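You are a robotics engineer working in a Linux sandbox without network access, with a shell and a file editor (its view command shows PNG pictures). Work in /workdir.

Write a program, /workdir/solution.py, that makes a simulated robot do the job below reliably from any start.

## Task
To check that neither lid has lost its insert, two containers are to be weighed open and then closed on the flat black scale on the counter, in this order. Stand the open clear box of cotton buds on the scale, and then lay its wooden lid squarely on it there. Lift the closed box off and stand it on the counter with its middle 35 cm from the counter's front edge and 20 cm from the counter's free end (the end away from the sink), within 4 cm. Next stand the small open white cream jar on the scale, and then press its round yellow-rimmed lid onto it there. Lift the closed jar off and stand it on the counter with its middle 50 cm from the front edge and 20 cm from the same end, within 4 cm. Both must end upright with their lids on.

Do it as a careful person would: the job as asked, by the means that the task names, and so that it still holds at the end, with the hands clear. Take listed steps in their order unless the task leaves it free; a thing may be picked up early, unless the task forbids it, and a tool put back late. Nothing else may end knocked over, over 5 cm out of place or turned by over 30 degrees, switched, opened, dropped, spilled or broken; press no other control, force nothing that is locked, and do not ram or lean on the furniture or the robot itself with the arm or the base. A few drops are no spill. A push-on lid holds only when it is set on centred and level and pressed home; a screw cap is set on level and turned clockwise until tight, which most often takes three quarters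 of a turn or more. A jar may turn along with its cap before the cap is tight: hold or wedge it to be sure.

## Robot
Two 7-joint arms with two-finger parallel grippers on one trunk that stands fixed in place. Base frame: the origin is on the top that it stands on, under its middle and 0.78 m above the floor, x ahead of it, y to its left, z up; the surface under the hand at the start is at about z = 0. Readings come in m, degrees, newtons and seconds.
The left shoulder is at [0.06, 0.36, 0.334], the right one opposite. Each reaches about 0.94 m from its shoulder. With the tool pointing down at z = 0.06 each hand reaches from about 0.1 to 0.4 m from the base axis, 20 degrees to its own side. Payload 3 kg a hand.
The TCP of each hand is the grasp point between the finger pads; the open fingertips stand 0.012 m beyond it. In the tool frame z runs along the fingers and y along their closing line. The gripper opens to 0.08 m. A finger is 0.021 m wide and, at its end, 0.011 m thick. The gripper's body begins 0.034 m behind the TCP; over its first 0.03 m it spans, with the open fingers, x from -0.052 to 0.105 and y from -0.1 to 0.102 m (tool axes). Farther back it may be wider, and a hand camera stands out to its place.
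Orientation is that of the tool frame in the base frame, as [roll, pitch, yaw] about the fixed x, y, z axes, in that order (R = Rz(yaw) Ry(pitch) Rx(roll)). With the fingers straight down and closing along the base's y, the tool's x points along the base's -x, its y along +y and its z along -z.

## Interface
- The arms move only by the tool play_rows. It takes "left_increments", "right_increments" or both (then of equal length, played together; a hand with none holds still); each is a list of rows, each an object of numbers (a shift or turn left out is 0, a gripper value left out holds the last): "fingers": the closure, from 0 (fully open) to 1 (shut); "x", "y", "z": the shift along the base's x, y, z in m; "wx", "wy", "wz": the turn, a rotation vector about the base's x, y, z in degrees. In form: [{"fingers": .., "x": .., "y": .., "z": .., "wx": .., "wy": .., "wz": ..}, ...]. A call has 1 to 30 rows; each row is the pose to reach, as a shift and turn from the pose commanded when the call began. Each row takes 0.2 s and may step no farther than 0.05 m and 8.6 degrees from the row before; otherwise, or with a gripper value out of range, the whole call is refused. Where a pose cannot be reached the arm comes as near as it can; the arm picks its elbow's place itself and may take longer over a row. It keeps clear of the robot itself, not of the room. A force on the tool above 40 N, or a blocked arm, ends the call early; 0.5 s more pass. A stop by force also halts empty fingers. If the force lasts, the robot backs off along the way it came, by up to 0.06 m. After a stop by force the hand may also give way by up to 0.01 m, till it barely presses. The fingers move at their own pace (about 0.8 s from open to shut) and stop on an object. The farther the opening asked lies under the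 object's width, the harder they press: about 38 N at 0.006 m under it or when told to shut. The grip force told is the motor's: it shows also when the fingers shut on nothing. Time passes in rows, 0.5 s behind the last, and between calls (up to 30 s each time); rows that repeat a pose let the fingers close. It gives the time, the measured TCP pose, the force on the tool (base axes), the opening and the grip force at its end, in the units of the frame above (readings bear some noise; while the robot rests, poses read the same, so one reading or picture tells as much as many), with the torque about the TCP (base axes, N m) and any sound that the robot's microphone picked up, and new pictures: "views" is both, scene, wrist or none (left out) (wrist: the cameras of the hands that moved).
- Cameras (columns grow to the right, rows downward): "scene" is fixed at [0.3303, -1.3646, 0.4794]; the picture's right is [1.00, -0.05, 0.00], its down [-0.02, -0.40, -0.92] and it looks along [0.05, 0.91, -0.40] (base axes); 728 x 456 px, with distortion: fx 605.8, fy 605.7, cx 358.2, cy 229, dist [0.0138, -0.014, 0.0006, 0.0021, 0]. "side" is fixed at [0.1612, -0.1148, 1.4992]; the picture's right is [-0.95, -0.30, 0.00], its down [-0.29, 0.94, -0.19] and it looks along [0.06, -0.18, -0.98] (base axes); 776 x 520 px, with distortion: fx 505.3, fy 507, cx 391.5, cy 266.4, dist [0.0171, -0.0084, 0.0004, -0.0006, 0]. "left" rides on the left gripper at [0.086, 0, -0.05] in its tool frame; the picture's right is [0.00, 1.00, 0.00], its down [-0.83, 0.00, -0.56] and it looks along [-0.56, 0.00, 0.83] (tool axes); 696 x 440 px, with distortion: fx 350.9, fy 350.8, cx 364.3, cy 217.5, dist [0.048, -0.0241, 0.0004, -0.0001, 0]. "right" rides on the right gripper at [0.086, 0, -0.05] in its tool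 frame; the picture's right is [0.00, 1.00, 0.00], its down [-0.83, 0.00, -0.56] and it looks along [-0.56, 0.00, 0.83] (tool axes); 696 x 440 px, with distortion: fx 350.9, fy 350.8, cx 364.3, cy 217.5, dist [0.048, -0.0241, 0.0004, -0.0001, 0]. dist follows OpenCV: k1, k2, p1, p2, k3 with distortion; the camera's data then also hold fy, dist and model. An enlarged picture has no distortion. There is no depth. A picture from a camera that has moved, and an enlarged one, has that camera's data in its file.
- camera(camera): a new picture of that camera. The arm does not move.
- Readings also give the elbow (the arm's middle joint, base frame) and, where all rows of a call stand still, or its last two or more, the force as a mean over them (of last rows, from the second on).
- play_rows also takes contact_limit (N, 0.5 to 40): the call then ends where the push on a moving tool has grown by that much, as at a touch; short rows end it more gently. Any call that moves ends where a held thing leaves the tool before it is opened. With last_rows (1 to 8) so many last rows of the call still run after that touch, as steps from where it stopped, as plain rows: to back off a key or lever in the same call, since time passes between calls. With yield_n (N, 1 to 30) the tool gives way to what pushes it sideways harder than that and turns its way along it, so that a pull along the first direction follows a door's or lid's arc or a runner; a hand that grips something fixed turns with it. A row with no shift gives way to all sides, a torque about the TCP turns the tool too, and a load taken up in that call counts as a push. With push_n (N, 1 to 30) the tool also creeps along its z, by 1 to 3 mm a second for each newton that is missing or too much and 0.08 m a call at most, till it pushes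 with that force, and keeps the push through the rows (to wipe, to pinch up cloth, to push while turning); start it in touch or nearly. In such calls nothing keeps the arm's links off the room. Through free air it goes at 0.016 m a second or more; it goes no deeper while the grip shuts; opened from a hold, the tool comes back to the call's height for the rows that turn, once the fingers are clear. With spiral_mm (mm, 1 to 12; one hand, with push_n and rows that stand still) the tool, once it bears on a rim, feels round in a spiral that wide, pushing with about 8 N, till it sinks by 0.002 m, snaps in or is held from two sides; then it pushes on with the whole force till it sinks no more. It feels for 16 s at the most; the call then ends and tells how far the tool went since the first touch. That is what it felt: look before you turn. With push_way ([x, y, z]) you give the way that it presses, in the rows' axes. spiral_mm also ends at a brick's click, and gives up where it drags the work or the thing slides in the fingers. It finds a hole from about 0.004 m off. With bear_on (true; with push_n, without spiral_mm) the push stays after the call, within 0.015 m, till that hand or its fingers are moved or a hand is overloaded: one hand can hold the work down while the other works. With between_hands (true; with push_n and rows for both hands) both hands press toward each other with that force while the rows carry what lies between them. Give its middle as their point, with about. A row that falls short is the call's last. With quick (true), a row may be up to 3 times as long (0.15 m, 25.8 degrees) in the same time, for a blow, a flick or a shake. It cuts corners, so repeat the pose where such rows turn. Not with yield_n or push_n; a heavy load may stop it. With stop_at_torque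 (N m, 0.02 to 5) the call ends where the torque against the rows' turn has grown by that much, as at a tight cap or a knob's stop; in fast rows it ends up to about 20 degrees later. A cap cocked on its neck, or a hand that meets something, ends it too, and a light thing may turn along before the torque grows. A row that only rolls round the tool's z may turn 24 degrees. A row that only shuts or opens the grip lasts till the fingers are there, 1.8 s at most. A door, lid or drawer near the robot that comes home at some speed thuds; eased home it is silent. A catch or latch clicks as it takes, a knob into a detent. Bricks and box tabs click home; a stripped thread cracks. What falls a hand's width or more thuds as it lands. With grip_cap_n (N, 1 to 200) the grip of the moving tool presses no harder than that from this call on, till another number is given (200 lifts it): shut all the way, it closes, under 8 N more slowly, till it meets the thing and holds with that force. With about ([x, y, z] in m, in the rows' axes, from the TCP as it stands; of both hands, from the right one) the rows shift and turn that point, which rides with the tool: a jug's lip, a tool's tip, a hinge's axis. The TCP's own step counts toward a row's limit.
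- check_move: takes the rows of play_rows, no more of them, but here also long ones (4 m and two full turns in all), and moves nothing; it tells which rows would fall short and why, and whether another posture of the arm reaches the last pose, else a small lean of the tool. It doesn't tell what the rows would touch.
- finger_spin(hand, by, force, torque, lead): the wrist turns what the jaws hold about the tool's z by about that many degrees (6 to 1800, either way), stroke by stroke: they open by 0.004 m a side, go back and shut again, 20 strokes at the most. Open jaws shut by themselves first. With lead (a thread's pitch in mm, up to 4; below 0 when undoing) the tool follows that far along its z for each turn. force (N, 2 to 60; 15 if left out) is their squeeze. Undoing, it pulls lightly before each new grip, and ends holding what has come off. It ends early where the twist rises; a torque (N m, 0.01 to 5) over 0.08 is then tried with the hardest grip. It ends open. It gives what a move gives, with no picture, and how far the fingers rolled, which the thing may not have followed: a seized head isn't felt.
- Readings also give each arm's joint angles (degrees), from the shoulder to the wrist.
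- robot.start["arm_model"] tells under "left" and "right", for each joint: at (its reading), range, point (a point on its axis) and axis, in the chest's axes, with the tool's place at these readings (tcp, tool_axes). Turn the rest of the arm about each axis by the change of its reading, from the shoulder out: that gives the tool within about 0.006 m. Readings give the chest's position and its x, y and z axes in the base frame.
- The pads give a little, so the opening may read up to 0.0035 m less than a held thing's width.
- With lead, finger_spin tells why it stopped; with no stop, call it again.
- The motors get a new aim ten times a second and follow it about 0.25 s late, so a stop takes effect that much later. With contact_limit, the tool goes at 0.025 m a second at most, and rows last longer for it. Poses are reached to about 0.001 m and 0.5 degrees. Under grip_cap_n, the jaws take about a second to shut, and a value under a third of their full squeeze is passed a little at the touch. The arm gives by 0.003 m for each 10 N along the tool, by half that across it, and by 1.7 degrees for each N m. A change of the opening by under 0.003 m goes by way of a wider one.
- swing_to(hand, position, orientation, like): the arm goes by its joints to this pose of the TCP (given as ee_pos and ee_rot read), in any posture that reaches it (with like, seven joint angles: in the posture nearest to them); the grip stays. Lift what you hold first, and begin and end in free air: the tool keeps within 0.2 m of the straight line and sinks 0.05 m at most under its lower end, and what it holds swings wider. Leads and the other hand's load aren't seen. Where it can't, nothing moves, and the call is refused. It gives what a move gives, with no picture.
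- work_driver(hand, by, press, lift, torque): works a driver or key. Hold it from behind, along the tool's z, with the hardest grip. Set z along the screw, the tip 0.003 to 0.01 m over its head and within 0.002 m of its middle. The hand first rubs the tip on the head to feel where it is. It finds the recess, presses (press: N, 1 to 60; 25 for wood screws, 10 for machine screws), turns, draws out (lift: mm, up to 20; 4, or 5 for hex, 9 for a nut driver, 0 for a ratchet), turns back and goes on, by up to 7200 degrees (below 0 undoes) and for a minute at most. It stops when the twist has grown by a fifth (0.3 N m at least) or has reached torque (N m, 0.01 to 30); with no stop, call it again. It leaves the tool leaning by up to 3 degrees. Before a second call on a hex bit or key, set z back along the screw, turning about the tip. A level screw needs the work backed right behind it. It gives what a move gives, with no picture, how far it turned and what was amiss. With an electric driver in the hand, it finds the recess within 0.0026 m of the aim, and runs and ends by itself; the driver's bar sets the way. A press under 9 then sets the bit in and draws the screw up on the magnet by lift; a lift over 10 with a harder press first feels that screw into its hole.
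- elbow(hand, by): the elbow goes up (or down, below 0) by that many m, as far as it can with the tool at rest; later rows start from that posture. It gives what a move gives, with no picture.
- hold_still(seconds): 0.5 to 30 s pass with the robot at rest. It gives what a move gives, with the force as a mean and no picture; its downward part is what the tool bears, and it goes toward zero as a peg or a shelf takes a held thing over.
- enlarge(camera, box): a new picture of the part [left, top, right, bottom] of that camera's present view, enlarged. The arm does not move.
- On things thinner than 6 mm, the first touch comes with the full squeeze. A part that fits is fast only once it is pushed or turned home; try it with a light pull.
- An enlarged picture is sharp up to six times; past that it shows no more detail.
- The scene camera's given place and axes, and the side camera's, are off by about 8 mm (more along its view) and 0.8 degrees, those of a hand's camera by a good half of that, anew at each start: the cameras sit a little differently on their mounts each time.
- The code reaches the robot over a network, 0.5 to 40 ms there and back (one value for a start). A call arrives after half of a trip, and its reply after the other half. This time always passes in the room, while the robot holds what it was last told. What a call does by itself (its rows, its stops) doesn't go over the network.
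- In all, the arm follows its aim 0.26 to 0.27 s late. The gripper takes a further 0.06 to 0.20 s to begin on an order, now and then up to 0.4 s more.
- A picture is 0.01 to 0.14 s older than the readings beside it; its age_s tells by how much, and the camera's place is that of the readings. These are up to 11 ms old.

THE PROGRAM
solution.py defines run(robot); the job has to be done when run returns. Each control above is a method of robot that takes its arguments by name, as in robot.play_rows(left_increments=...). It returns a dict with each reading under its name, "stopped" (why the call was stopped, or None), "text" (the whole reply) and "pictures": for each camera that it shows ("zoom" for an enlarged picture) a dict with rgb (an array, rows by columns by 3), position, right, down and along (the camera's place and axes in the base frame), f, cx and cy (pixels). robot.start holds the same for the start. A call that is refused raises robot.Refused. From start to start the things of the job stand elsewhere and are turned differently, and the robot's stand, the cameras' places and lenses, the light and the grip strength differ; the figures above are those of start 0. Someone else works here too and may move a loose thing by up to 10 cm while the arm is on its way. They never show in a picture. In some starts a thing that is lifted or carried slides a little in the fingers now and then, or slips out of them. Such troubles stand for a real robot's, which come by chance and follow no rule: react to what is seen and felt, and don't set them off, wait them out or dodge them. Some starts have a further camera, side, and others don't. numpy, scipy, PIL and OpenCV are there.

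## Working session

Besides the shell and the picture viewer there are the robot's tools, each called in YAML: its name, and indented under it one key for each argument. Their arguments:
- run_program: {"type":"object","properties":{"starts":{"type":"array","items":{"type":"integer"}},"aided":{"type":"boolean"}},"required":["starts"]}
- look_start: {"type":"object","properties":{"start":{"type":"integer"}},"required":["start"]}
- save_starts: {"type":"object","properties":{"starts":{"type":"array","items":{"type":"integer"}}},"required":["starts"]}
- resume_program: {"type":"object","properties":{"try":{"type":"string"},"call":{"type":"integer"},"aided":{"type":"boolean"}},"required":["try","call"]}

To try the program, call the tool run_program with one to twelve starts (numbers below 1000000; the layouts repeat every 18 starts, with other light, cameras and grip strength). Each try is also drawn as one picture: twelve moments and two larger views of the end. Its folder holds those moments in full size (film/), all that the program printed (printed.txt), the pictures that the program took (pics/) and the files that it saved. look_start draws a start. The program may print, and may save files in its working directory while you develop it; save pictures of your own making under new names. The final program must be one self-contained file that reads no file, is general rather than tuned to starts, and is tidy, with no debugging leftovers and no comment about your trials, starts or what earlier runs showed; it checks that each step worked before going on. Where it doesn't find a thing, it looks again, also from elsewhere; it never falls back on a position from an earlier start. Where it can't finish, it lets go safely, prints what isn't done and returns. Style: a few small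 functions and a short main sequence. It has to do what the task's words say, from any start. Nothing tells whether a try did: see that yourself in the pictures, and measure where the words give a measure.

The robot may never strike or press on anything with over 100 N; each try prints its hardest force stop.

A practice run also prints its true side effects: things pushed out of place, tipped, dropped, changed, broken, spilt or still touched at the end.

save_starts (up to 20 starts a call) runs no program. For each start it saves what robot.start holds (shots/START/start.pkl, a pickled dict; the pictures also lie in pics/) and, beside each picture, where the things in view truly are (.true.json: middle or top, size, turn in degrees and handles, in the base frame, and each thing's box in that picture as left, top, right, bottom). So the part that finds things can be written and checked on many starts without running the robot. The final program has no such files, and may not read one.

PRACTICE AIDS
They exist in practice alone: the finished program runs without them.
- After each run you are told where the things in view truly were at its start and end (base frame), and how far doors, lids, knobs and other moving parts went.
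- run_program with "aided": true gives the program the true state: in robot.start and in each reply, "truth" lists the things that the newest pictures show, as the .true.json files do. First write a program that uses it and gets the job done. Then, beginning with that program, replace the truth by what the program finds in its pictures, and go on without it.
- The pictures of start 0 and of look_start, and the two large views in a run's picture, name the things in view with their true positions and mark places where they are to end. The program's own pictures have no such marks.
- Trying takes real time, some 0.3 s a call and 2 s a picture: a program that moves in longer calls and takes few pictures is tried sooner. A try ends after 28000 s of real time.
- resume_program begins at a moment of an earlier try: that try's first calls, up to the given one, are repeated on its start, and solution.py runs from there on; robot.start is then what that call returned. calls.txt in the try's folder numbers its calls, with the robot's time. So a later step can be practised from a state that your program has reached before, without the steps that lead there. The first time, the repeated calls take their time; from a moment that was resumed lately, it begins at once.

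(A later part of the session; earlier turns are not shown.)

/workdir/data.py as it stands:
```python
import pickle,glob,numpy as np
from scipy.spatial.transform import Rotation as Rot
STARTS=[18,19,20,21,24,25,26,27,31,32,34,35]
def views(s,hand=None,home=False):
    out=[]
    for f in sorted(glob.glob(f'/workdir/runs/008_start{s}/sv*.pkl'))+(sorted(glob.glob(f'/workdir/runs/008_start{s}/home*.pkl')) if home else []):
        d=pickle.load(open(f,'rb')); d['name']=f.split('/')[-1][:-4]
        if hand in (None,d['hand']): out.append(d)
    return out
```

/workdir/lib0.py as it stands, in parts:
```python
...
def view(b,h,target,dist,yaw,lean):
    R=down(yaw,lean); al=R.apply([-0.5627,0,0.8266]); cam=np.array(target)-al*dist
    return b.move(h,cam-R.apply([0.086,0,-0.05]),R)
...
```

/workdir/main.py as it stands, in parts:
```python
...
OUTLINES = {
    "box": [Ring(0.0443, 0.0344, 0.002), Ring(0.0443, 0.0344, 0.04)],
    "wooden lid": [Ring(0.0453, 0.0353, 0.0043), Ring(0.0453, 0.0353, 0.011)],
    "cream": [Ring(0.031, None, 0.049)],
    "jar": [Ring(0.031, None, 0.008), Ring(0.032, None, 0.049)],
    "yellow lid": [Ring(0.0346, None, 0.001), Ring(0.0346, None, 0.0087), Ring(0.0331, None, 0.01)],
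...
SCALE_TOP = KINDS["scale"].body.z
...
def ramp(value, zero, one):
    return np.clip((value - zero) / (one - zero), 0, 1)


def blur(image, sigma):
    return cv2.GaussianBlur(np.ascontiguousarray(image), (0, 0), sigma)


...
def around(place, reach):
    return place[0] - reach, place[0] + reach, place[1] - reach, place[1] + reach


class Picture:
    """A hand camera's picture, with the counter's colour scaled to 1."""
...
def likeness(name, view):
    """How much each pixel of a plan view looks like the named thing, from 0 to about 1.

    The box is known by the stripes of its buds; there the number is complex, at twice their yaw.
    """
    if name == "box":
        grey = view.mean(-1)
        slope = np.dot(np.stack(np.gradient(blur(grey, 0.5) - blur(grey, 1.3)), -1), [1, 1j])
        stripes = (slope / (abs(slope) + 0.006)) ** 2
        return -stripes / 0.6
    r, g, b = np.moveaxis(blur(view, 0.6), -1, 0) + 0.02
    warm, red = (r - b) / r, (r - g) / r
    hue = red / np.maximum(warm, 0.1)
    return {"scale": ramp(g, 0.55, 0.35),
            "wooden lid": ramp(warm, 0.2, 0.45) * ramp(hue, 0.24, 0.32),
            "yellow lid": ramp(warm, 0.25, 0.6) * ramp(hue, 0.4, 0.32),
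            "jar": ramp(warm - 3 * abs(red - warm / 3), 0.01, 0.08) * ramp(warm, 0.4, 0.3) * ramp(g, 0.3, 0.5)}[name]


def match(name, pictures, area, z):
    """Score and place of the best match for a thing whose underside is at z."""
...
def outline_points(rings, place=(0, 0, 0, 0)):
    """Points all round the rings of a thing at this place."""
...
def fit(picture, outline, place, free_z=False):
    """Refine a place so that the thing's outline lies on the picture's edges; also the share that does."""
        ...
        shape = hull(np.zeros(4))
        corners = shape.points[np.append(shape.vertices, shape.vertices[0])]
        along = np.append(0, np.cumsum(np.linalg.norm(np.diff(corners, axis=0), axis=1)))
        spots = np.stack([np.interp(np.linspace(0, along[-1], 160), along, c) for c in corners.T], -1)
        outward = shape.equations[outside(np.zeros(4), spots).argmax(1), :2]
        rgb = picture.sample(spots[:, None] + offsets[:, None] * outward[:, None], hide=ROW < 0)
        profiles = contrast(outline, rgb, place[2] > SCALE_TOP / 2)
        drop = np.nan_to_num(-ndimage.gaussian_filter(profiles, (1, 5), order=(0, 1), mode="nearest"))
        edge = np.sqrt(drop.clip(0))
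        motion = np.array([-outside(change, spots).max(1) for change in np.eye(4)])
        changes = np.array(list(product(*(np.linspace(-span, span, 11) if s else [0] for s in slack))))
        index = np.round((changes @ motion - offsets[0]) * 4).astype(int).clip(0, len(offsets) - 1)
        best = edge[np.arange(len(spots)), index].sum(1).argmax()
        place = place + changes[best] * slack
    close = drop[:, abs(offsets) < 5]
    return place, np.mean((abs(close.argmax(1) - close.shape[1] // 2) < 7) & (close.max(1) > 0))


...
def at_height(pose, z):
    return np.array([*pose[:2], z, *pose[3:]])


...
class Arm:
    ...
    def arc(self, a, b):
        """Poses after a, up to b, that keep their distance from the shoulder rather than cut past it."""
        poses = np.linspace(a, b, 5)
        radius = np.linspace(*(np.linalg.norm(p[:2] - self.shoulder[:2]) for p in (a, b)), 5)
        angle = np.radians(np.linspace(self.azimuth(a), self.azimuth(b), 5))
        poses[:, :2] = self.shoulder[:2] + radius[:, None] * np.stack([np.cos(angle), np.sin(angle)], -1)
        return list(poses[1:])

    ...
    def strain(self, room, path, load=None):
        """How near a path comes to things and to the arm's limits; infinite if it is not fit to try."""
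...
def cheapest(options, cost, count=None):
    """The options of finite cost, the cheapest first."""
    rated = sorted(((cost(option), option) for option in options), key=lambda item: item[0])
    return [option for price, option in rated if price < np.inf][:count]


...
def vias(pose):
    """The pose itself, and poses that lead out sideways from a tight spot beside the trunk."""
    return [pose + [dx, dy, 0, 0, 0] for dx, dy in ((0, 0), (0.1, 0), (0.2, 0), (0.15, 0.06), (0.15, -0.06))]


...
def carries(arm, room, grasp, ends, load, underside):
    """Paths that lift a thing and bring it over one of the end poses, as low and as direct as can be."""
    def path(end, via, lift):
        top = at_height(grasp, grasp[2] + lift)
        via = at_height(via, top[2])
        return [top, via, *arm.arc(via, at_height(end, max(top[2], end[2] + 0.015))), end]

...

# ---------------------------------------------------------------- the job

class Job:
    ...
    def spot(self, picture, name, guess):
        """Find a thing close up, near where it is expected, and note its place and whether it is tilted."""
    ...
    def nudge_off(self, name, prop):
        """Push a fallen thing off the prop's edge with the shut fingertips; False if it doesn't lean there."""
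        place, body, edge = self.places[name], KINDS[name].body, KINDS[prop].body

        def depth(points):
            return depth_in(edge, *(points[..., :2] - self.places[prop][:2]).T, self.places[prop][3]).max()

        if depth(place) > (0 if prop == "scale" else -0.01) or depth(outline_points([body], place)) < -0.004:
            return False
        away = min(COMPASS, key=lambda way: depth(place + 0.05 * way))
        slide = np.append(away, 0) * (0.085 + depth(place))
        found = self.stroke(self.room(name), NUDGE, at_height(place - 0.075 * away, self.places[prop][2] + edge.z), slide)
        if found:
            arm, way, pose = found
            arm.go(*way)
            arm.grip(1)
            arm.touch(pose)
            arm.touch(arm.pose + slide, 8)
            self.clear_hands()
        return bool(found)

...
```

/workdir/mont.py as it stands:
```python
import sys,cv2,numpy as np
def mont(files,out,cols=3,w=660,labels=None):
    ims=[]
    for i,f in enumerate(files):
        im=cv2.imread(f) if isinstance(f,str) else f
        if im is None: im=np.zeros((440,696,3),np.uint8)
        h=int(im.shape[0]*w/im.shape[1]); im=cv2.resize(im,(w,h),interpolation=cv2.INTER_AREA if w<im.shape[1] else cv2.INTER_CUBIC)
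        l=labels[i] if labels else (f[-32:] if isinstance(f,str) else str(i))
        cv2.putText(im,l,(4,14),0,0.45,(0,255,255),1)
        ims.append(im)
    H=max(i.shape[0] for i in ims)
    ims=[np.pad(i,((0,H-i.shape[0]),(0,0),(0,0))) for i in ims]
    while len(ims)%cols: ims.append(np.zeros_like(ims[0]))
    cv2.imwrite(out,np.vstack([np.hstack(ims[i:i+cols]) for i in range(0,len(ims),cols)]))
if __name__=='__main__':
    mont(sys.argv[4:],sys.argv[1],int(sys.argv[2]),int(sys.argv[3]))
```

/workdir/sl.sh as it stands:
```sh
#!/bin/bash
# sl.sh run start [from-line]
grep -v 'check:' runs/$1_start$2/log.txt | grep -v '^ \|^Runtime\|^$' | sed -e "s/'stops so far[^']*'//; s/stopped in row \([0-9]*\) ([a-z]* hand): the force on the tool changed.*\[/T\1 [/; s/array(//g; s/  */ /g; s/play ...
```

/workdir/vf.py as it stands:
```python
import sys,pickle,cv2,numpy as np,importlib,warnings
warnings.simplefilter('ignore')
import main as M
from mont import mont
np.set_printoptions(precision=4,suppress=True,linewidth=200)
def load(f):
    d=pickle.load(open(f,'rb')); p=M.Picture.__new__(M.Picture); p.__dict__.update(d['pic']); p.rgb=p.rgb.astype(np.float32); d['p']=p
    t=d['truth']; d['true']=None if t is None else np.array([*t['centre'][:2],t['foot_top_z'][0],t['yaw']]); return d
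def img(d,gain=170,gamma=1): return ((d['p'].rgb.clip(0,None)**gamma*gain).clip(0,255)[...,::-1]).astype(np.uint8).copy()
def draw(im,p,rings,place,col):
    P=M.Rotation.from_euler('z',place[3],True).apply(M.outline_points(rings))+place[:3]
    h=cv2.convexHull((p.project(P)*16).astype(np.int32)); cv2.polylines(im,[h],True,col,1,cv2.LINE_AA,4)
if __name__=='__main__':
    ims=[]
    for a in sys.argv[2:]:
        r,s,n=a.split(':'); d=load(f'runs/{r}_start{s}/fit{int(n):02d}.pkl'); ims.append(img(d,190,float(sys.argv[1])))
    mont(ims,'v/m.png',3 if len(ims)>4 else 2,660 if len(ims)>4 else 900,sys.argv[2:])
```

```bash
cd /workdir; W=210 ./sl.sh 016 46 | grep -B12 -A3 'let fall' | grep 'plan\|grip\|survey\|TROU'; grep -h 'plan' runs/01[2-6]_start*/log.txt | grep ' 0.0405 ' | sed 's/.*plan [0-9]* //; s/  */ /g' | cut -c1-150; W=150 ./sl.sh 016 59 | grep -B32 'does not go on' | grep -v settle | awk '!/pr left.*T[23] $/' ; W=150 ./sl.sh 016 59 | grep -B75 'does not go on' | grep 'fit\|grip'; W=150 ./sl.sh 016 51 | grep -B9 -A1 'not in the fingers' | grep -v settle
```

```text
[76|161s] plan 8 right 0.0405 [ 0.3164 -0.0888 0.0425 0.2 -50. ] via [0. 0.] lift 0.106 [0. 0.] end [ 0.3211 -0.3712 0.0185 -30. -50. ]
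[88|181s] grip right 1 0.0695 23.7 [ 0.3145 -0.0896 0.0434 0.3298 -50.0004]
[91|187s] TROUBLE let fall ('wooden lid', 1, 'edge', 0.012) now [0.307, -0.286, 0.051] tilt 21
[116|231s] survey [-0.063 -0.549] wall 0.71 {'sca': [0.277, -0.088, 0.0, 0.0], 'woo': [0.309, -0.286, 0.036, 0.0], 'yel': [0.511, -0.158, 0.0, 0.0], 'jar': [0.161, 0.174, 0.0, 0.0]} [[1.6, 1.0, -5.0], [-0.1, 1.
[116|231s] plan 9 None
right 0.0405 [ 0.3196 -0.0404 0.0425 -0.4 -50. ] via [0. 0.] lift 0.106 [0. 0.] end [ 0.3321 -0.3115 0.0185 -15. -50. ]
right 0.0405 [ 0.3107 -0.0024 0.0425 -15. -50. ] via [0. 0.] lift 0.020 [0. 0.] end [ 0.3166 -0.2796 0.0185 -45. -50. ]
right 0.0405 [ 0.3083 -0.603 0.0425 -15.6 -50. ] via [0. 0.] lift 0.020 [0. 0.] end [ 0.3201 -0.8665 0.0185 -15. -50. ]
right 0.0405 [ 0.308 -0.1008 0.0425 -14.1 -50. ] via [0. 0.] lift 0.020 [0. 0.] end [ 0.2855 -0.3881 0.0185 -75. -50. ]
right 0.0405 [ 0.3086 -0.0154 0.0425 -22.3 -50. ] via [0. 0.] lift 0.020 [0. 0.] end [ 0.3271 -0.2605 0.0185 -15. -50. ]
right 0.0405 [ 0.2444 -0.718 0.0425 -135. -50. ] via [0. 0.] lift 0.020 [0. 0.] end [ 0.2449 -0.9723 0.0185 -150. -50. ]
right 0.0405 [ 0.3164 -0.0888 0.0425 0.2 -50. ] via [0. 0.] lift 0.106 [0. 0.] end [ 0.3211 -0.3712 0.0185 -30. -50. ]
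right 0.0405 [ 0.3092 0.0046 0.0425 -15. -50. ] via [0. 0.] lift 0.020 [0. 0.] end [ 0.3106 -0.2776 0.0185 -45. -50. ]
right 0.0405 [ 0.2864 -0.0579 0.0425 -27. -50. ] via [0. 0.] lift 0.020 [0. 0.] end [ 0.3231 -0.3212 0.0185 -30. -50. ]
right 0.0405 [ 0.3112 -0.0024 0.0425 -14.8 -50. ] via [0. 0.] lift 0.020 [0. 0.] end [ 0.3096 -0.2816 0.0185 -45. -50. ]
right 0.0405 [ 0.3025 -0.1113 0.0425 -30. -50. ] via [0. 0.] lift 0.020 [0. 0.] end [ 0.3053 -0.3851 0.0185 -60. -50. ]
[214|533s] pr left [0.2478, -0.0416, 0.0797] F [0.0, 0.0, 1.3] gap 0.0708 T7 
[221|540s] pr left [0.2494, -0.0447, 0.0797] F [-0.1, 0.0, 0.8] gap 0.0708 T7 
[228|548s] pr left [0.2462, -0.0418, 0.0795] F [1.2, -0.6, 0.1] gap 0.0708 T6 
[235|555s] pr left [0.2486, -0.0429, 0.0798] F [-0.3, 0.2, 0.7] gap 0.0708 T7 
[242|562s] pr left [0.246, -0.044, 0.0796] F [-0.1, -0.2, 1.0] gap 0.0708 T6 
[245|566s] pr left [0.2459, -0.0436, 0.0798] F [-0.3, -0.1, 1.5] gap 0.0708 T5 
[252|573s] pr left [0.2472, -0.0441, 0.0799] F [0.4, 1.1, 0.6] gap 0.0708 T6 
[258|579s] pr left [0.2503, -0.0455, 0.0797] F [0.7, 0.2, 0.8] gap 0.0708 T6 
[264|586s] pr left [0.2427, -0.0431, 0.0799] F [-0.7, -1.3, 0.2] gap 0.0708 T6 
[272|594s] pr left [0.2476, -0.0429, 0.0798] F [-0.6, -0.6, -0.3] gap 0.0708 T6 
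[274|596s] TROUBLE the wooden lid does not go on
[124|309s] fit 13 box [ 0.2761 -0.0411 0.024 -29.8 ] share 0.76 err [ 1.1 -1.1 0. ] yaw 0.2 tilt 0
[124|309s] fit 14 box [ 0.2762 -0.041 0.024 -29.8 ] share 0.74 err [ 1.2 -1. 0. ] yaw 0.2 tilt 0
[124|309s] fit 15 box [ 0.2761 -0.0411 0.024 -29.8 ] share 0.74 err [ 1.1 -1.1 0. ] yaw 0.2 tilt 0
[125|315s] fit 16 wooden lid [ 0.467 -0.0071 0. -2.2 ] share 0.81 err [ 0. -0.1 0. ] yaw -0.2 tilt 0
[125|315s] fit 17 wooden lid [ 0.467 -0.0071 0. -2.2 ] share 0.82 err [ 0. -0.1 0. ] yaw -0.2 tilt 0
[125|315s] fit 18 wooden lid [ 0.467 -0.0071 0. -2.2 ] share 0.82 err [ 0. -0.1 0. ] yaw -0.2 tilt 0
[133|327s] grip left 1 0.0708 27.3 [ 0.467 -0.0069 0.0156 -2.4 -0. ]
[164|414s] grip left 1 0.0001 19.6 [ 0.2788 -0.0128 0.1525 -105. -0.1 ]
[196|506s] fit 19 box [ 0.247 -0.0432 0.024 -27.7 ] share 0.51 err [-4. -9.2 0. ] yaw 0.3 tilt 0
[196|506s] fit 20 box [ 0.247 -0.0432 0.024 -27.8 ] share 0.51 err [-4. -9.2 0. ] yaw 0.2 tilt 0
[196|506s] fit 21 box [ 0.247 -0.0432 0.024 -27.7 ] share 0.51 err [-4. -9.2 0. ] yaw 0.3 tilt 0
[197|510s] fit 22 wooden lid [ 0.3456 -0.055 0.0243 -27.6 ] share 0.99 err [ 0.6 -1. 0.3] yaw 0.4 tilt 0
[197|510s] fit 23 wooden lid [ 0.3456 -0.055 0.0242 -27.6 ] share 0.97 err [ 0.6 -1. 0.2] yaw 0.4 tilt 0
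[197|510s] fit 24 wooden lid [ 0.3457 -0.055 0.024 -27.6 ] share 0.96 err [ 0.7 -1. 0. ] yaw 0.4 tilt 0
[207|524s] grip left 1 0.0708 26.5 [ 0.346 -0.0556 0.0399 -27.5 -0.3 ]
[208|527s] fit 25 wooden lid [ 0.2541 -0.0318 0.0904 -30.3 ] share 0.70 err [ 1.1 -0.8 -0.6] yaw -0.3 tilt 0
[208|527s] fit 26 wooden lid [ 0.254 -0.0317 0.0906 -30.3 ] share 0.68 err [ 1. -0.7 -0.4] yaw -0.3 tilt 0
[56|120s] fit 9 box [ 0.2746 0.026 0.024 -15.5 ] share 0.60 err [ 2.6 13. 0. ] yaw -0.5 tilt 0
[57|126s] detect wooden lid 1 0.92 [ 0.501 0.054 0. -36. ]
[57|126s] fit 10 wooden lid [ 0.4994 0.0548 -0.0001 -38.4 ] share 1.00 err [-0.6 0.8 -0.1] yaw 0.6 tilt 0
[57|126s] fit 11 wooden lid [ 0.4994 0.0548 0. -38.4 ] share 1.00 err [-0.6 0.8 0. ] yaw 0.6 tilt 0
[57|126s] fit 12 wooden lid [ 0.4993 0.0548 0. -38.4 ] share 1.00 err [-0.7 0.8 0. ] yaw 0.6 tilt 0
[62|136s] pr right [0.4992, 0.0546, 0.0156] F [1.1, 0.5, -0.2] gap 0.0803 
[63|137s] grip right 1 0.0 18.1 [ 0.4992 0.0546 0.0155 141.8002 0.1 ]
[64|139s] TROUBLE the wooden lid is not in the fingers
[91|190s] survey [-0.066 -0.449] wall 0.705 {'sca': [0.274, 0.012, 0.0, 0.0], 'woo': [0.58, 0.034, 0.0, -36.0], 'box': [0.272, 0.013, 0.024, -18.0], '
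```

```bash
cd /workdir; grep -h 'box' runs/016_start51/log.txt | grep 'fit\|detect' | head -12 | sed 's/  */ /g' | cut -c1-130;  grep -h -B1 'fit 19 box' runs/016_start59/log.txt | cut -c1-130; cat > vd.py <<'E'
from vf import *
ims=[]
for a in sys.argv[2:]:
    r,s,n=a.split(':'); d=load(f'runs/{r}_start{s}/fit{int(n):02d}.pkl'); im=img(d,190,float(sys.argv[1]))
    draw(im,d['p'],M.OUTLINES[d['outline']],d['out'][0],(0,0,255))
    if d['true'] is not None: draw(im,d['p'],M.OUTLINES[d['outline']],d['true'],(0,255,0))
    ims.append(im[20:400,140:590])
mont(ims,'v/m.png',3 if len(ims)>4 else 2,660 if len(ims)>4 else 800,sys.argv[2:])
E
python vd.py 0.6 016:51:7 016:59:19
```

```text
[33|81s] detect box 1 1.16 [0.4745 0.2095 0. 0. ]
[33|81s] fit 1 box [0.4756 0.21 0. 0.6 ] share 0.83 err [0.6 0. 0. ] yaw 0.6 tilt 0
[33|81s] fit 2 box [0.4756 0.21 0. 0.7 ] share 0.84 err [0.6 0. 0. ] yaw 0.7 tilt 0
[33|81s] fit 3 box [0.4756 0.21 0. 0.7 ] share 0.84 err [0.6 0. 0. ] yaw 0.7 tilt 0
[49|105s] detect box 1 1.11 [ 0.2715 0.012 0.024 -18. ]
[49|105s] fit 4 box [ 0.2722 0.0134 0.024 -15. ] share 0.62 err [0.2 0.4 0. ] yaw 0.0 tilt 0
[49|105s] fit 5 box [ 0.2723 0.0134 0.024 -15. ] share 0.62 err [0.3 0.4 0. ] yaw 0.0 tilt 0
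[49|105s] fit 6 box [ 0.2722 0.0134 0.024 -14.9 ] share 0.62 err [0.2 0.4 0. ] yaw 0.1 tilt 0
[56|120s] detect box 1 0.96 [ 0.2737 0.0239 0.024 -18. ]
[56|120s] fit 7 box [ 0.2746 0.026 0.024 -15.5 ] share 0.60 err [ 2.6 13. 0. ] yaw -0.5 tilt 0
[56|120s] fit 8 box [ 0.2745 0.026 0.024 -15.4 ] share 0.57 err [ 2.5 13. 0. ] yaw -0.4 tilt 0
[56|120s] fit 9 box [ 0.2746 0.026 0.024 -15.5 ] share 0.60 err [ 2.6 13. 0. ] yaw -0.5 tilt 0
[196|506s]   detect box 1 1.25 [  0.252  -0.036   0.024 -30.   ]
[196|506s]   fit 19 box [  0.247   -0.0432   0.024  -27.7   ] share 0.51 err [-4.  -9.2  0. ] yaw 0.3 tilt 0
```

View /workdir/v/m.png

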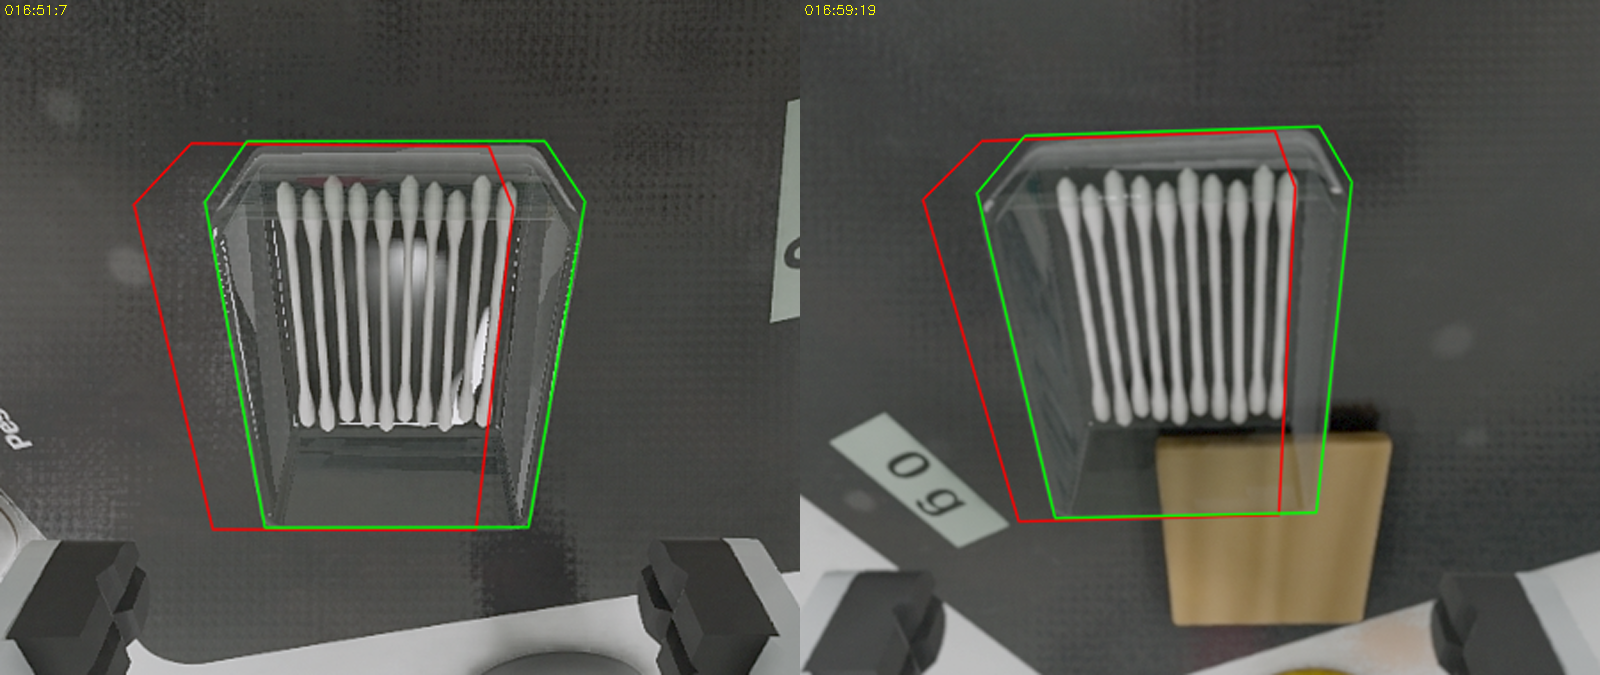

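```bash
cd /workdir; cat > t15.py <<'E'
import glob,sys,numpy as np,pickle,os
import main as M
from vf import load
seen=set(); D=[]
for f in sorted(glob.glob('runs/0*_start*/fit*.pkl')):
    if int(f[5:8])<9: continue
    r=pickle.load(open(f,'rb'))
    if r['outline']!='box' or r['truth'] is None or r['truth']['tilt']>1: continue
    k=(f.split('/')[1],tuple(r['pic']['place'].round(4)))
    if k in seen: continue
    seen.add(k); r['f']=f; D.append(r)
pickle.dump(D,open('v/boxes.pkl','wb')); print(len(D),sum(d['truth']['foot_top_z'][0]>0.01 for d in D))
E
python t15.py; cat > t16.py <<'E'
import sys,numpy as np,pickle,warnings
warnings.simplefilter('ignore')
import main as M
from main import blur,ramp
np.set_printoptions(precision=1,suppress=True,linewidth=200)
D=pickle.load(open('v/boxes.pkl','rb'))
for d in D:
    p=M.Picture.__new__(M.Picture); p.__dict__.update(d['pic']); p.rgb=p.rgb.astype(np.float32); d['p']=p; t=d['truth']; d['true']=np.array([*t['centre'][:2],round(t['foot_top_z'][0],3),t['yaw']])
ON=[d for d in D if d['true'][2]>0.01]; OFF=[d for d in D if d['true'][2]<0.01]
def err(d,pl):
    e=complex(*(pl-d['true'])[:2])*1e3/np.exp(1j*np.radians(d['true'][3])); return e.real,e.imag,(pl[3]-d['true'][3]+90)%180-90
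if __name__=='__main__':
    old=M.likeness
    for lo,hi,eps in ((0,0,0.006),(0.2,0.35,0.006),(0.25,0.4,0.006)):
        def lk(name,view):
            grey=view.mean(-1); slope=np.dot(np.stack(np.gradient(blur(grey,.5)-blur(grey,1.3)),-1),[1,1j])
            return -(slope/(abs(slope)+eps))**2/0.6*(ramp(blur(grey,1.5),lo,hi) if hi else 1)
        M.likeness=lk
        for S in (ON,OFF):
            R=[M.match('box',[d['p']],M.around(d['true']+[.003,.002,0,0],0.1),d['true'][2]) for d in S]
            E=np.array([err(d,r[1]) for d,r in zip(S,R)]); print(lo,hi,'score min/med',round(min(r[0] for r in R),2),round(np.median([r[0] for r in R]),2),'worst',np.sort(abs(E),0)[-3:].T.tolist().__repr__()[:0],np.sort(abs(E),0)[-3:].T.ravel())
E
python t16.py
```

```text
97 66
0 0 score min/med 0.93 1.2 worst  [ 3.9  4.   4.8  4.3  8.6 17.5  6.   6.   6. ]
0 0 score min/med 0.9 1.13 worst  [2.2 3.5 4.  2.4 3.5 4.  1.  2.  3. ]
0.2 0.35 score min/med 0.85 1.26 worst  [4.  4.6 4.6 2.5 3.4 4.2 3.  4.  4. ]
0.2 0.35 score min/med 0.9 1.13 worst  [2.2 3.5 4.  2.4 3.5 4.  1.  2.  3. ]
0.25 0.4 score min/med 0.5 1.24 worst  [4.6 4.6 4.6 2.3 3.4 4.2 3.  4.  4. ]
0.25 0.4 score min/med 0.9 1.13 worst  [2.2 3.5 4.  2.4 3.5 4.  1.  2.  3. ]
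```

```bash
cd /workdir; python - <<'E'
s=open('/workdir/main.py').read()
a='''        return -stripes / 0.6
'''
assert a in s
s=s.replace(a,'''        return -stripes / 0.6 * ramp(blur(grey, 1.5), 0.18, 0.33)
''')
open('/workdir/main.py','w').write(s)
E
cat > t17.py <<'E'
from t16 import *
import inspect
src=inspect.getsource(M.fit); c0=M.contrast
starts=[M.match('box',[d['p']],M.around(d['true']+[.003,.002,0,0],0.1),d['true'][2])[1] for d in ON]
def test(tag,con,edge):
    exec(src.replace('np.sqrt(drop.clip(0))',edge),M.__dict__); M.contrast=con
    for mode in (0,1):
        E=[];S=[]
        for i,(d,st) in enumerate(zip(ON,starts)):
            if mode: v=(0.002+0.006j)*(-1)**i*np.exp(1j*np.radians(d['true'][3])); st=d['true']+[v.real,v.imag,0,2]
            pl,sh=M.fit(d['p'],'box',st); pl,sh=M.fit(d['p'],'box',pl); E.append(err(d,pl)); S.append(sh)
        E=np.array(E); print(tag,mode,'rms',np.sqrt((E.clip(-3,3)**2).mean(0)).round(2).tolist(),'n>3',(abs(E)[:,:2].max(1)>3).sum(),'worst',np.sort(abs(E),0)[-3:].T.ravel(),'share',round(min(S),2),round(np.median(S),2),flush=True)
g=lambda rgb:rgb[...,1]
V={'old':(c0,'np.sqrt(drop.clip(0))'),
'nan.4':(lambda o,rgb,s:np.where(g(rgb)<0.4,g(rgb),np.nan),'np.sqrt(drop.clip(0))'),
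'nan.55':(lambda o,rgb,s:np.where(g(rgb)<0.55,np.minimum(g(rgb),.4),np.nan),'np.sqrt(drop.clip(0))'),
'cap.003':(c0,'np.sqrt(drop.clip(0,0.003))'),
'cap.0015':(c0,'np.sqrt(drop.clip(0,0.0015))'),
'cap.006':(c0,'np.sqrt(drop.clip(0,0.006))')}
for k in sys.argv[1:]: test(k,*V[k])
E
(python t17.py old nan.4 nan.55 & python t17.py cap.003 cap.0015 cap.006; wait)
```

```text
old 0 rms [1.2, 1.08, 0.53] n>3 1 worst [2.7 2.7 8.  2.3 2.5 2.6 1.1 1.3 1.8] share 0.48 0.66
cap.003 0 rms [1.5, 1.04, 0.57] n>3 1 worst [2.7 2.7 8.5 2.1 2.1 2.3 1.4 1.6 1.7] share 0.3 0.58
old 1 rms [1.18, 1.36, 0.5] n>3 6 worst [ 2.6  2.6  8.  12.  12.8 13.   1.   1.2  1.5] share 0.43 0.67
cap.003 1 rms [1.51, 1.15, 0.53] n>3 1 worst [2.7 2.8 8.6 2.1 2.2 2.5 1.2 1.4 1.6] share 0.26 0.58
cap.0015 0 rms [1.62, 1.01, 0.46] n>3 1 worst [2.9 2.9 8.6 1.9 2.  2.2 1.2 1.2 1.2] share 0.22 0.54
nan.4 0 rms [1.63, 1.5, 1.01] n>3 19 worst [11.2 11.5 11.8  5.1  5.4  6.1  2.7  3.   3.2] share 0.21 0.49
cap.0015 1 rms [1.61, 1.07, 0.51] n>3 1 worst [2.9 3.  8.6 2.2 2.3 2.5 1.2 1.3 1.5] share 0.28 0.54
nan.4 1 rms [1.51, 1.58, 0.97] n>3 19 worst [11.6 13.  13.8  5.9  7.9  9.6  2.6  2.6  4.2] share 0.25 0.49
cap.006 0 rms [1.37, 1.03, 0.56] n>3 1 worst [2.7 2.9 8.8 1.8 1.8 2.2 1.3 1.3 1.6] share 0.39 0.6
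nan.55 0 rms [1.18, 1.53, 0.54] n>3 6 worst [2.5 2.6 3.3 5.7 6.  9.  1.2 1.4 1.7] share 0.31 0.63
cap.006 1 rms [1.35, 1.16, 0.55] n>3 2 worst [ 2.6  2.9  8.1  2.3  2.6 11.5  1.2  1.5  1.7] share 0.43 0.6
nan.55 1 rms [1.19, 1.4, 0.63] n>3 3 worst [2.6 2.7 3.3 2.8 3.1 3.6 1.5 1.7 1.8] share 0.27 0.62
```

```bash
cd /workdir; cat > t18.py <<'E'
from t16 import *
import cv2
from vf import draw,img,mont
R=[]
for d in ON:
    st=M.match('box',[d['p']],M.around(d['true']+[.003,.002,0,0],0.1),d['true'][2])[1]
    pl,sh=M.fit(d['p'],'box',st); pl,sh=M.fit(d['p'],'box',pl); R.append((abs(err(d,pl)[0]),d,pl,st))
R.sort(key=lambda r:-r[0]); ims=[]
for e,d,pl,st in R[:3]:
    print(d['f'],np.array(err(d,pl)),np.array(err(d,st))); im=img(d,190,0.6); draw(im,d['p'],M.OUTLINES['box'],pl,(0,0,255)); draw(im,d['p'],M.OUTLINES['box'],d['true'],(0,255,0)); ims.append(im[20:400,140:590])
mont(ims,'v/m.png',3,660,['a','b','c'])
E
python t18.py
```

```text
runs/010_start23/fit08.pkl [-8.   1.1 -0.2] [ 2.  -0.5  0. ]
runs/012_start50/fit06.pkl [-2.7249 -0.8804 -0.8   ] [-1.9151 -1.683   0.    ]
runs/010_start37/fit02.pkl [-2.7  0.7  0. ] [-3.5  0.5  0. ]
```

View /workdir/v/m.png

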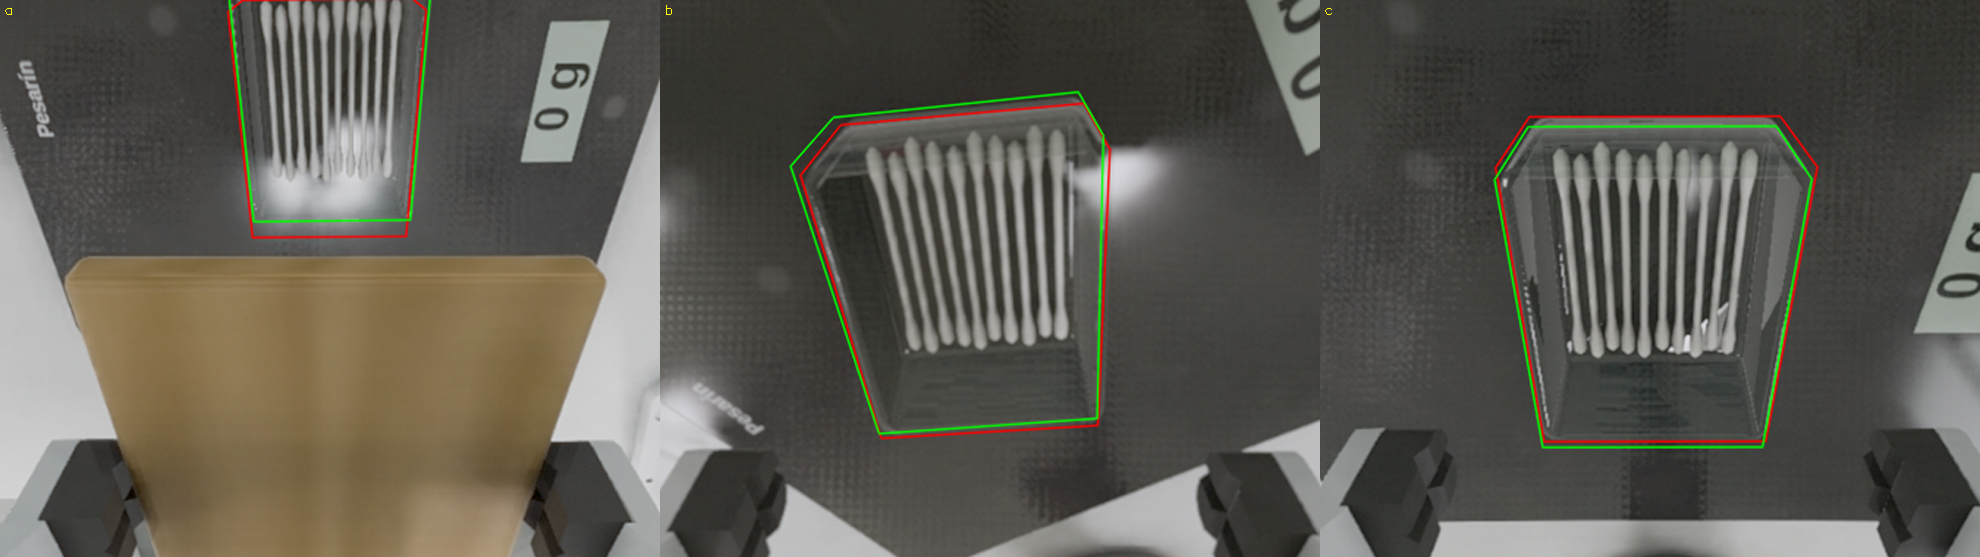

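```bash
cd /workdir; python - <<'E'
s=open('t17.py').read()
s=s.replace("for k in sys.argv","""V['c']=(c0,'np.sqrt(drop.clip(0,0.003 if span>2 else 1))')
V['p30']=(c0,'np.sqrt(drop.clip(0,np.percentile(drop.max(1),30) if span>2 else 1))')
V['p30all']=(c0,'np.sqrt(drop.clip(0,np.percentile(drop.max(1),30)))')
V['p50all']=(c0,'np.sqrt(drop.clip(0,np.percentile(drop.max(1),50)))')
V['p.3']=(c0,'drop.clip(0)**0.3')
V['p20']=(c0,'np.sqrt(drop.clip(0,np.percentile(drop.max(1),20) if span>2 else 1))')
for k in sys.argv""").replace("starts=[","ON=[d for d in ON if d['f']!='runs/010_start23/fit08.pkl']\nstarts=[")
open('t17.py','w').write(s)
E
(python t17.py c p30 p30all & python t17.py p50all p.3 p20; wait)
```

```text
c 0 rms [1.17, 1.1, 0.52] n>3 0 worst [2.6 2.7 2.7 2.3 2.6 2.7 1.2 1.3 1.9] share 0.48 0.66
p50all 0 rms [1.29, 1.16, 0.49] n>3 0 worst [2.5 2.5 2.8 2.5 2.6 3.  1.  1.3 1.4] share 0.43 0.63
c 1 rms [1.18, 1.1, 0.54] n>3 0 worst [2.5 2.7 2.7 2.3 2.5 2.6 1.2 1.4 1.9] share 0.47 0.65
p50all 1 rms [1.3, 1.12, 0.52] n>3 0 worst [2.5 2.5 2.8 2.3 2.5 2.5 1.1 1.1 1.8] share 0.39 0.62
p30 0 rms [1.15, 1.16, 0.52] n>3 1 worst [2.6 2.7 2.7 2.6 2.6 3.  1.1 1.3 1.3] share 0.48 0.68
p.3 0 rms [1.21, 1.09, 0.46] n>3 0 worst [2.6 2.7 2.8 1.8 2.3 2.4 1.  1.  1.3] share 0.34 0.64
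p30 1 rms [1.17, 1.06, 0.57] n>3 0 worst [2.5 2.6 2.7 1.8 2.4 2.5 1.3 1.3 1.9] share 0.47 0.64
p.3 1 rms [1.21, 1.14, 0.55] n>3 1 worst [ 2.5  2.7  2.8  2.2  2.4 14.8  1.2  1.6  2.2] share 0.34 0.64
p30all 0 rms [1.3, 1.08, 0.62] n>3 0 worst [2.5 2.5 2.7 1.8 2.3 2.6 1.6 1.6 1.8] share 0.38 0.61
p20 0 rms [1.15, 1.12, 0.51] n>3 1 worst [2.6 2.7 2.7 2.6 2.6 3.  1.1 1.1 1.3] share 0.48 0.66
p30all 1 rms [1.3, 1.06, 0.52] n>3 0 worst [2.5 2.6 2.8 1.8 2.2 2.4 1.  1.  1.6] share 0.39 0.62
p20 1 rms [1.17, 1.04, 0.57] n>3 0 worst [2.5 2.7 2.7 1.8 2.4 2.5 1.3 1.3 1.9] share 0.47 0.64
```

```bash
cd /workdir; grep -h 'plan' runs/015_start57/log.txt | tail -1 | sed 's/  */ /g'; python - <<'E'
s=open('/workdir/main.py').read()
def rep(a,b,n=1):
    global s
    assert s.count(a)==n,(s.count(a),a)
    s=s.replace(a,b)
rep('''        edge = np.sqrt(drop.clip(0))
''','''        # At first, one strong edge must not outweigh two faint ones, such as the box's clear walls.
        edge = np.sqrt(drop.clip(0, max(np.percentile(drop.max(1), 30), 0.002) if span > 2 else 1))
''')
a=s.index('    def path(end, via, lift):'); b=s.index('# ---------------------------------------------------------------- the job')
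s=s[:a]+'''    def path(end, via, lift, bend):
        top = at_height(grasp, grasp[2] + lift)
        via, high = at_height(via, top[2]), at_height(end, max(top[2], end[2] + 0.015))
        middle = bend * np.array(arm.arc(via, high)) + (1 - bend) * np.linspace(via, high, 5)[1:]
        middle[:, 2] = top[2], high[2], high[2], high[2]
        return [top, via, *middle, end]

    lifts = [max(height - underside, 0.02) for height in (0.042, 0.06, 0.09, 0.13)]
    paths = [path(*choice) for choice in product(ends, vias(grasp), lifts, (0, 1))]
    return cheapest(paths, lambda p: arm.strain(room, p[:-1], load) + 20 * (p[0][2] - grasp[2])
                    + 3 * np.linalg.norm(p[1] - p[0]) + abs(p[-1][3] - grasp[3]) / 180, 6)


'''+s[b:]
rep('''        if depth(place) > (0 if prop == "scale" else -0.01) or depth(outline_points([body], place)) < -0.004:
            return False
''','''        # The lid of a leaning, closed container stands farther out than the container's foot.
        gap = 0.03 if place[2] > SCALE_TOP else 0.004
        if depth(place) > (0 if prop == "scale" else -0.01) or depth(outline_points([body], place)) < -gap:
            return False
''')
rep("(0.085 + depth(place))","(0.1 + depth(place))")
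open('/workdir/main.py','w').write(s)
E
cat > t19.py <<'E'
import glob,sys,numpy as np,pickle,warnings
warnings.simplefilter('ignore')
import main as M
from vf import load
seen=set(); R={}
for f in sorted(glob.glob(f'runs/{sys.argv[1]}_start*/fit*.pkl')):
    d=load(f)
    if d['true'] is None or d['truth']['tilt']>1: continue
    k=(f.split('/')[1],tuple(d['p'].place.round(4)))
    if k in seen: continue
    seen.add(k); name={'cream':'jar'}.get(d['outline'],d['outline']); t=d['true']
    if t[2]>0.072: continue
    job=M.Job.__new__(M.Job); job.tilted=set(); ys=min((-0.59,-0.69,-0.04,0.01,-0.09),key=lambda y:abs(y-pickle.load(open(f.rsplit('/',1)[0]+'/survey1.pkl','rb'))['places']['scale'][1])); job.places={'scale':np.array([0.27,ys,0,0])}
    try: pl=job.spot(d['p'],name,t+[0.004,-0.003,0,0])
    except M.Trouble as e: print(f,e); continue
    e=np.hypot(*(pl-t)[:2])*1e3
    if e>3.5 or job.tilted: print(f,name,round(e,1),job.tilted,t.round(3))
    R.setdefault(d['outline'],[]).append(e)
for k,v in R.items(): print(k,len(v),np.median(v).round(1),np.max(v).round(1))
E
(python t19.py '01[24]' & python t19.py '01[56]'; wait)
```

```text
[112|270s] plan 14 right 0 [ 0.11 -0.226 0.036 75. -45. ] via [0. 0.] lift 0.090 [0. 0.] end [ 0.27 -0.688 0.06 15. -45. ]
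box 32 1.1 2.7
wooden lid 41 1.3 2.3
cream 10 1.1 1.6
jar 20 0.9 2.3
yellow lid 35 0.8 1.7
runs/015_start33/fit13.pkl wooden lid 0.9 {'wooden lid'} [  0.327   0.025   0.064 -20.   ]
runs/015_start33/fit15.pkl wooden lid 1.0 {'wooden lid'} [  0.327   0.025   0.064 -20.   ]
runs/015_start33/fit17.pkl wooden lid 0.7 {'wooden lid'} [  0.327   0.025   0.064 -20.   ]
runs/015_start41/fit45.pkl wooden lid 5.3 {'wooden lid'} [  0.468   0.004   0.    180.   ]
runs/015_start41/fit51.pkl wooden lid 4.0 set() [  0.468   0.004   0.    180.   ]
runs/016_start59/fit16.pkl wooden lid 6.0 set() [  0.467  -0.007   0.    178.   ]
box 45 1.3 3.1
wooden lid 53 1.2 6.0
cream 6 1.5 2.3
jar 12 1.5 1.6
yellow lid 21 1.1 1.7
```

```bash
cd /workdir; (python t8.py 0 1 2 3 4 5 6 7 8 > v/a.txt & python t8.py 9 10 11 12 13 14 15 16 17 > v/b.txt; wait); cat v/a.txt v/b.txt | awk '/==/{printf "\n%s ",$2; next} {n=$1; if($0~/None/){printf "%s:None ",n} else {match($0,/lift [0-9.]+/); printf "%s:%s(%ss) ",n,substr($0,RSTART+5,RLENGTH-5),$NF}}'
```

```text
0 box:0.06(0.3s) wooden:None closed:0.02(0.3s) jar:0.06(0.4s) yellow:0.042(0.4s) closed:0.02(0.4s) 
1 box:0.042(1.0s) wooden:0.042(0.3s) closed:0.02(0.3s) jar:0.042(0.7s) yellow:0.042(0.5s) closed:0.02(0.4s) 
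2 box:0.042(0.5s) wooden:None closed:0.02(0.3s) jar:0.13(0.5s) yellow:0.042(0.2s) closed:0.02(0.4s) 
3 box:0.042(0.4s) wooden:0.042(0.2s) closed:0.02(0.3s) jar:0.06(0.3s) yellow:0.042(0.3s) closed:0.02(0.3s) 
4 box:0.042(0.4s) wooden:0.042(0.1s) closed:0.02(0.2s) jar:0.042(0.5s) yellow:0.042(0.3s) closed:0.02(0.4s) 
5 box:0.042(0.4s) wooden:0.042(0.1s) closed:0.02(0.3s) jar:0.042(0.6s) yellow:0.042(0.4s) closed:0.02(0.5s) 
6 box:0.042(0.5s) wooden:0.042(0.2s) closed:0.02(0.4s) jar:0.09(0.5s) yellow:0.042(0.3s) closed:0.02(0.5s) 
7 box:0.042(0.6s) wooden:None closed:0.02(0.3s) jar:0.042(0.7s) yellow:0.042(0.4s) closed:0.02(0.4s) 
8 box:0.042(0.5s) wooden:None closed:0.02(0.3s) jar:0.042(0.6s) yellow:0.042(0.3s) closed:0.02(0.4s) 
9 box:0.042(0.5s) wooden:None closed:0.02(0.3s) jar:0.13(0.6s) yellow:0.042(0.3s) closed:0.02(0.4s) 
10 box:0.042(0.7s) wooden:0.042(0.2s) closed:0.02(0.3s) jar:0.13(0.6s) yellow:0.042(0.4s) closed:0.02(0.4s) 
11 box:0.042(0.8s) wooden:0.06(0.2s) closed:0.02(0.5s) jar:0.06(1.0s) yellow:0.042(0.3s) closed:0.02(0.5s) 
12 box:0.042(0.6s) wooden:0.042(0.2s) closed:0.02(0.3s) jar:0.042(0.5s) yellow:0.042(0.4s) closed:0.02(0.4s) 
13 box:0.042(0.6s) wooden:0.042(0.1s) closed:0.02(0.2s) jar:0.042(0.6s) yellow:0.042(0.3s) closed:0.02(0.4s) 
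14 box:0.042(0.5s) wooden:0.042(0.4s) closed:0.02(0.5s) jar:0.042(0.9s) yellow:0.042(0.3s) closed:0.02(0.4s) 
15 box:0.042(0.5s) wooden:0.06(0.1s) closed:0.02(0.3s) jar:0.042(1.0s) yellow:0.042(0.7s) closed:0.02(0.5s) 
16 box:0.042(0.5s) wooden:None closed:0.02(0.5s) jar:0.13(1.8s) yellow:0.042(0.5s) closed:0.02(0.6s) 
17 box:0.042(0.6s) wooden:0.042(0.2s) closed:0.02(0.4s) jar:0.042(0.8s) yellow:0.042(0.3s) closed:0.02(0.4s) 
```

```bash
cd /workdir; python - <<'E'
s=open('/workdir/main.py').read()
def rep(a,b,n=1):
    global s
    assert s.count(a)==n,(s.count(a),a)
    s=s.replace(a,b)
rep('''        # At first, one strong edge must not outweigh two faint ones, such as the box's clear walls.
        edge = np.sqrt(drop.clip(0, max(np.percentile(drop.max(1), 30), 0.002) if span > 2 else 1))
''','''        # The edge of one bright bud must not outweigh those of two clear walls.
        edge = np.sqrt(drop.clip(0, np.percentile(drop.max(1), 30) if outline == "box" and span > 2 else 1))
''')
open('/workdir/main.py','w').write(s)
E
for f in runs/01[2-6]_start*/log.txt; do s=$(echo $f | sed 's/.*start//; s/\/.*//'); grep -A1 'move jar' $f | grep plan | head -1 | sed "s/.*plan [0-9]* /$((s%18)) /; s/  */ /g"; done | sort -n | cut -c1-140; grep -A3 '^== \(2\|9\|10\|16\)$' v/a.txt v/b.txt | head -0; grep jar v/a.txt v/b.txt | grep '0.13' | sed 's/  */ /g'; sed -n 1,40p t7.py
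```

```text
0 ('right', array([ 0.139, -0.138, 0.036, 15. , -35. ]), 'via', array([0., 0.]), 'lift', 0.06, array([0., 0.]), 'end', array([ 0.273, -0.592
0 right 0 [ 0.141 -0.14 0.043 15. -40. ] via [0. 0.] lift 0.042 [0. 0.] end [ 0.271 -0.592 0.067 15. -40. ]
2 right 0 [ 0.171 0.152 0.036 105. 0. ] via [0. 0.] lift 0.042 [0. 0.] end [ 0.271 -0.092 0.06 105. 0. ]
3 None
3 right 0 [ 0.11 -0.226 0.036 75. -45. ] via [0. 0.] lift 0.090 [0. 0.] end [ 0.27 -0.688 0.06 15. -45. ]
4 right 0 [ 0.203 0.162 0.036 90. 0. ] via [0. 0.] lift 0.042 [0. 0.] end [ 0.279 -0.04 0.06 90. 0. ]
5 ('right', array([ 0.265, 0.178, 0.036, 105. , 0. ]), 'via', array([0., 0.]), 'lift', 0.042, array([0., 0.]), 'end', array([ 0.271, -0.044,
5 right 0 [ 0.268 0.18 0.036 105. 0. ] via [0. 0.] lift 0.042 [0. 0.] end [ 0.274 -0.04 0.06 105. 0. ]
15 right 0 [ 0.2692 0.243 0.036 105. 0. ] via [0. 0.] lift 0.042 [0. 0.] end [ 0.274 0.008 0.06 105. 0. ]
v/a.txt: jar right [ 0.142 -0.136 0.036 0. -35. ] via [0. 0.] lift 0.06 [0. 0.] end [ 0. -35.] 0.4
v/a.txt: jar right [ 0.179 0.148 0.036 15. 0. ] via [0. 0.] lift 0.13 [0. 0.] end [15. 0.] 0.5
v/b.txt: jar left [ 0.106 0.222 0.036 -105. -45. ] via [0. 0.] lift 0.13 [0. 0.] end [-105. -45.] 0.6
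v/b.txt: jar right [ 0.159 0.174 0.036 180. -15. ] via [0. 0.] lift 0.13 [0. 0.] end [120. -15.] 0.6
v/b.txt: jar right [ 0.024 0.136 0.036 240. 0. ] via [0. 0.] lift 0.06 [0. 0.] end [180. 0.] 1.0
v/b.txt: jar left [ 0.167 0.22 0.043 -90. -60. ] via [0. 0.] lift 0.13 [0. 0.] end [-90. -60.] 1.8
import warnings,time,sys; warnings.simplefilter('ignore')
from data import *; from main import *; from lay import layout; from mont import mont
np.set_printoptions(precision=3,suppress=True,linewidth=200)
class Mock:
    def __init__(s,n): s.start=pickle.load(open(f'shots/{n%18}/start.pkl','rb'))
    def check_move(s,**k): return {'text':'ok'}
def make(s):
    job=Job(Mock(s)); T,ys=layout(s); strips=[]
    for arm in job.arms:
        V=views(s,arm.name)
        if V:
            S=[v['pic'] for v in V]; arm.white,arm.shift=counter_colour(S),mount_shift(S)
            strips+=[[Picture(v['pic'],arm.white,arm.shift) for v in V if v['name'][-3]==k] for k in '01']
    H=[pickle.load(open(f'runs/008_start{s}/home_{h}.pkl','rb'))['pic'] for h in ('left','right')]
    job.places['scale']=detect('scale',[Picture(h,counter_colour([h]),np.zeros(3)) for h in H],(-0.1,0.8,-1.1,1.1),[0])
    sc=job.places['scale']; job.read_survey(strips); return job,T,ys,sc
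if __name__=='__main__':
  ims=[]
  for s in STARTS:
    t=time.time(); job,T,ys,sc=make(s)
    tr={'scale':[0.27,ys],'yellow lid':[.51,ys-.07],'wooden lid':T['cotton bud box lid']['centre'],'box':T['cotton bud box']['centre'],'jar':T['body butter jar']['centre']}
    print(s,round(time.time()-t),'sc0',((sc[:2]-tr['scale'])*1e3).round(),'corner',(np.subtract(job.corner,[-.07,ys-.46])*1e3).round(),'wall',round(job.cells[(job.heights==1).all(1).argmax(),0,0],3),{k[:3]:(None if v is None else (*((v[:2]-tr[k][:2])*1e3).round().tolist(),float(v[2]))) for k,v in job.places.items()})
    ims.append(cv2.resize(cv2.applyColorMap((job.heights*900).clip(0,255).astype(np.uint8),cv2.COLORMAP_TURBO),None,fx=2,fy=2,interpolation=0))
    job.robot=None; pickle.dump(job,open(f'v/job{s}.pkl','wb'))
  mont(ims,'v/m.png',4,480)
```

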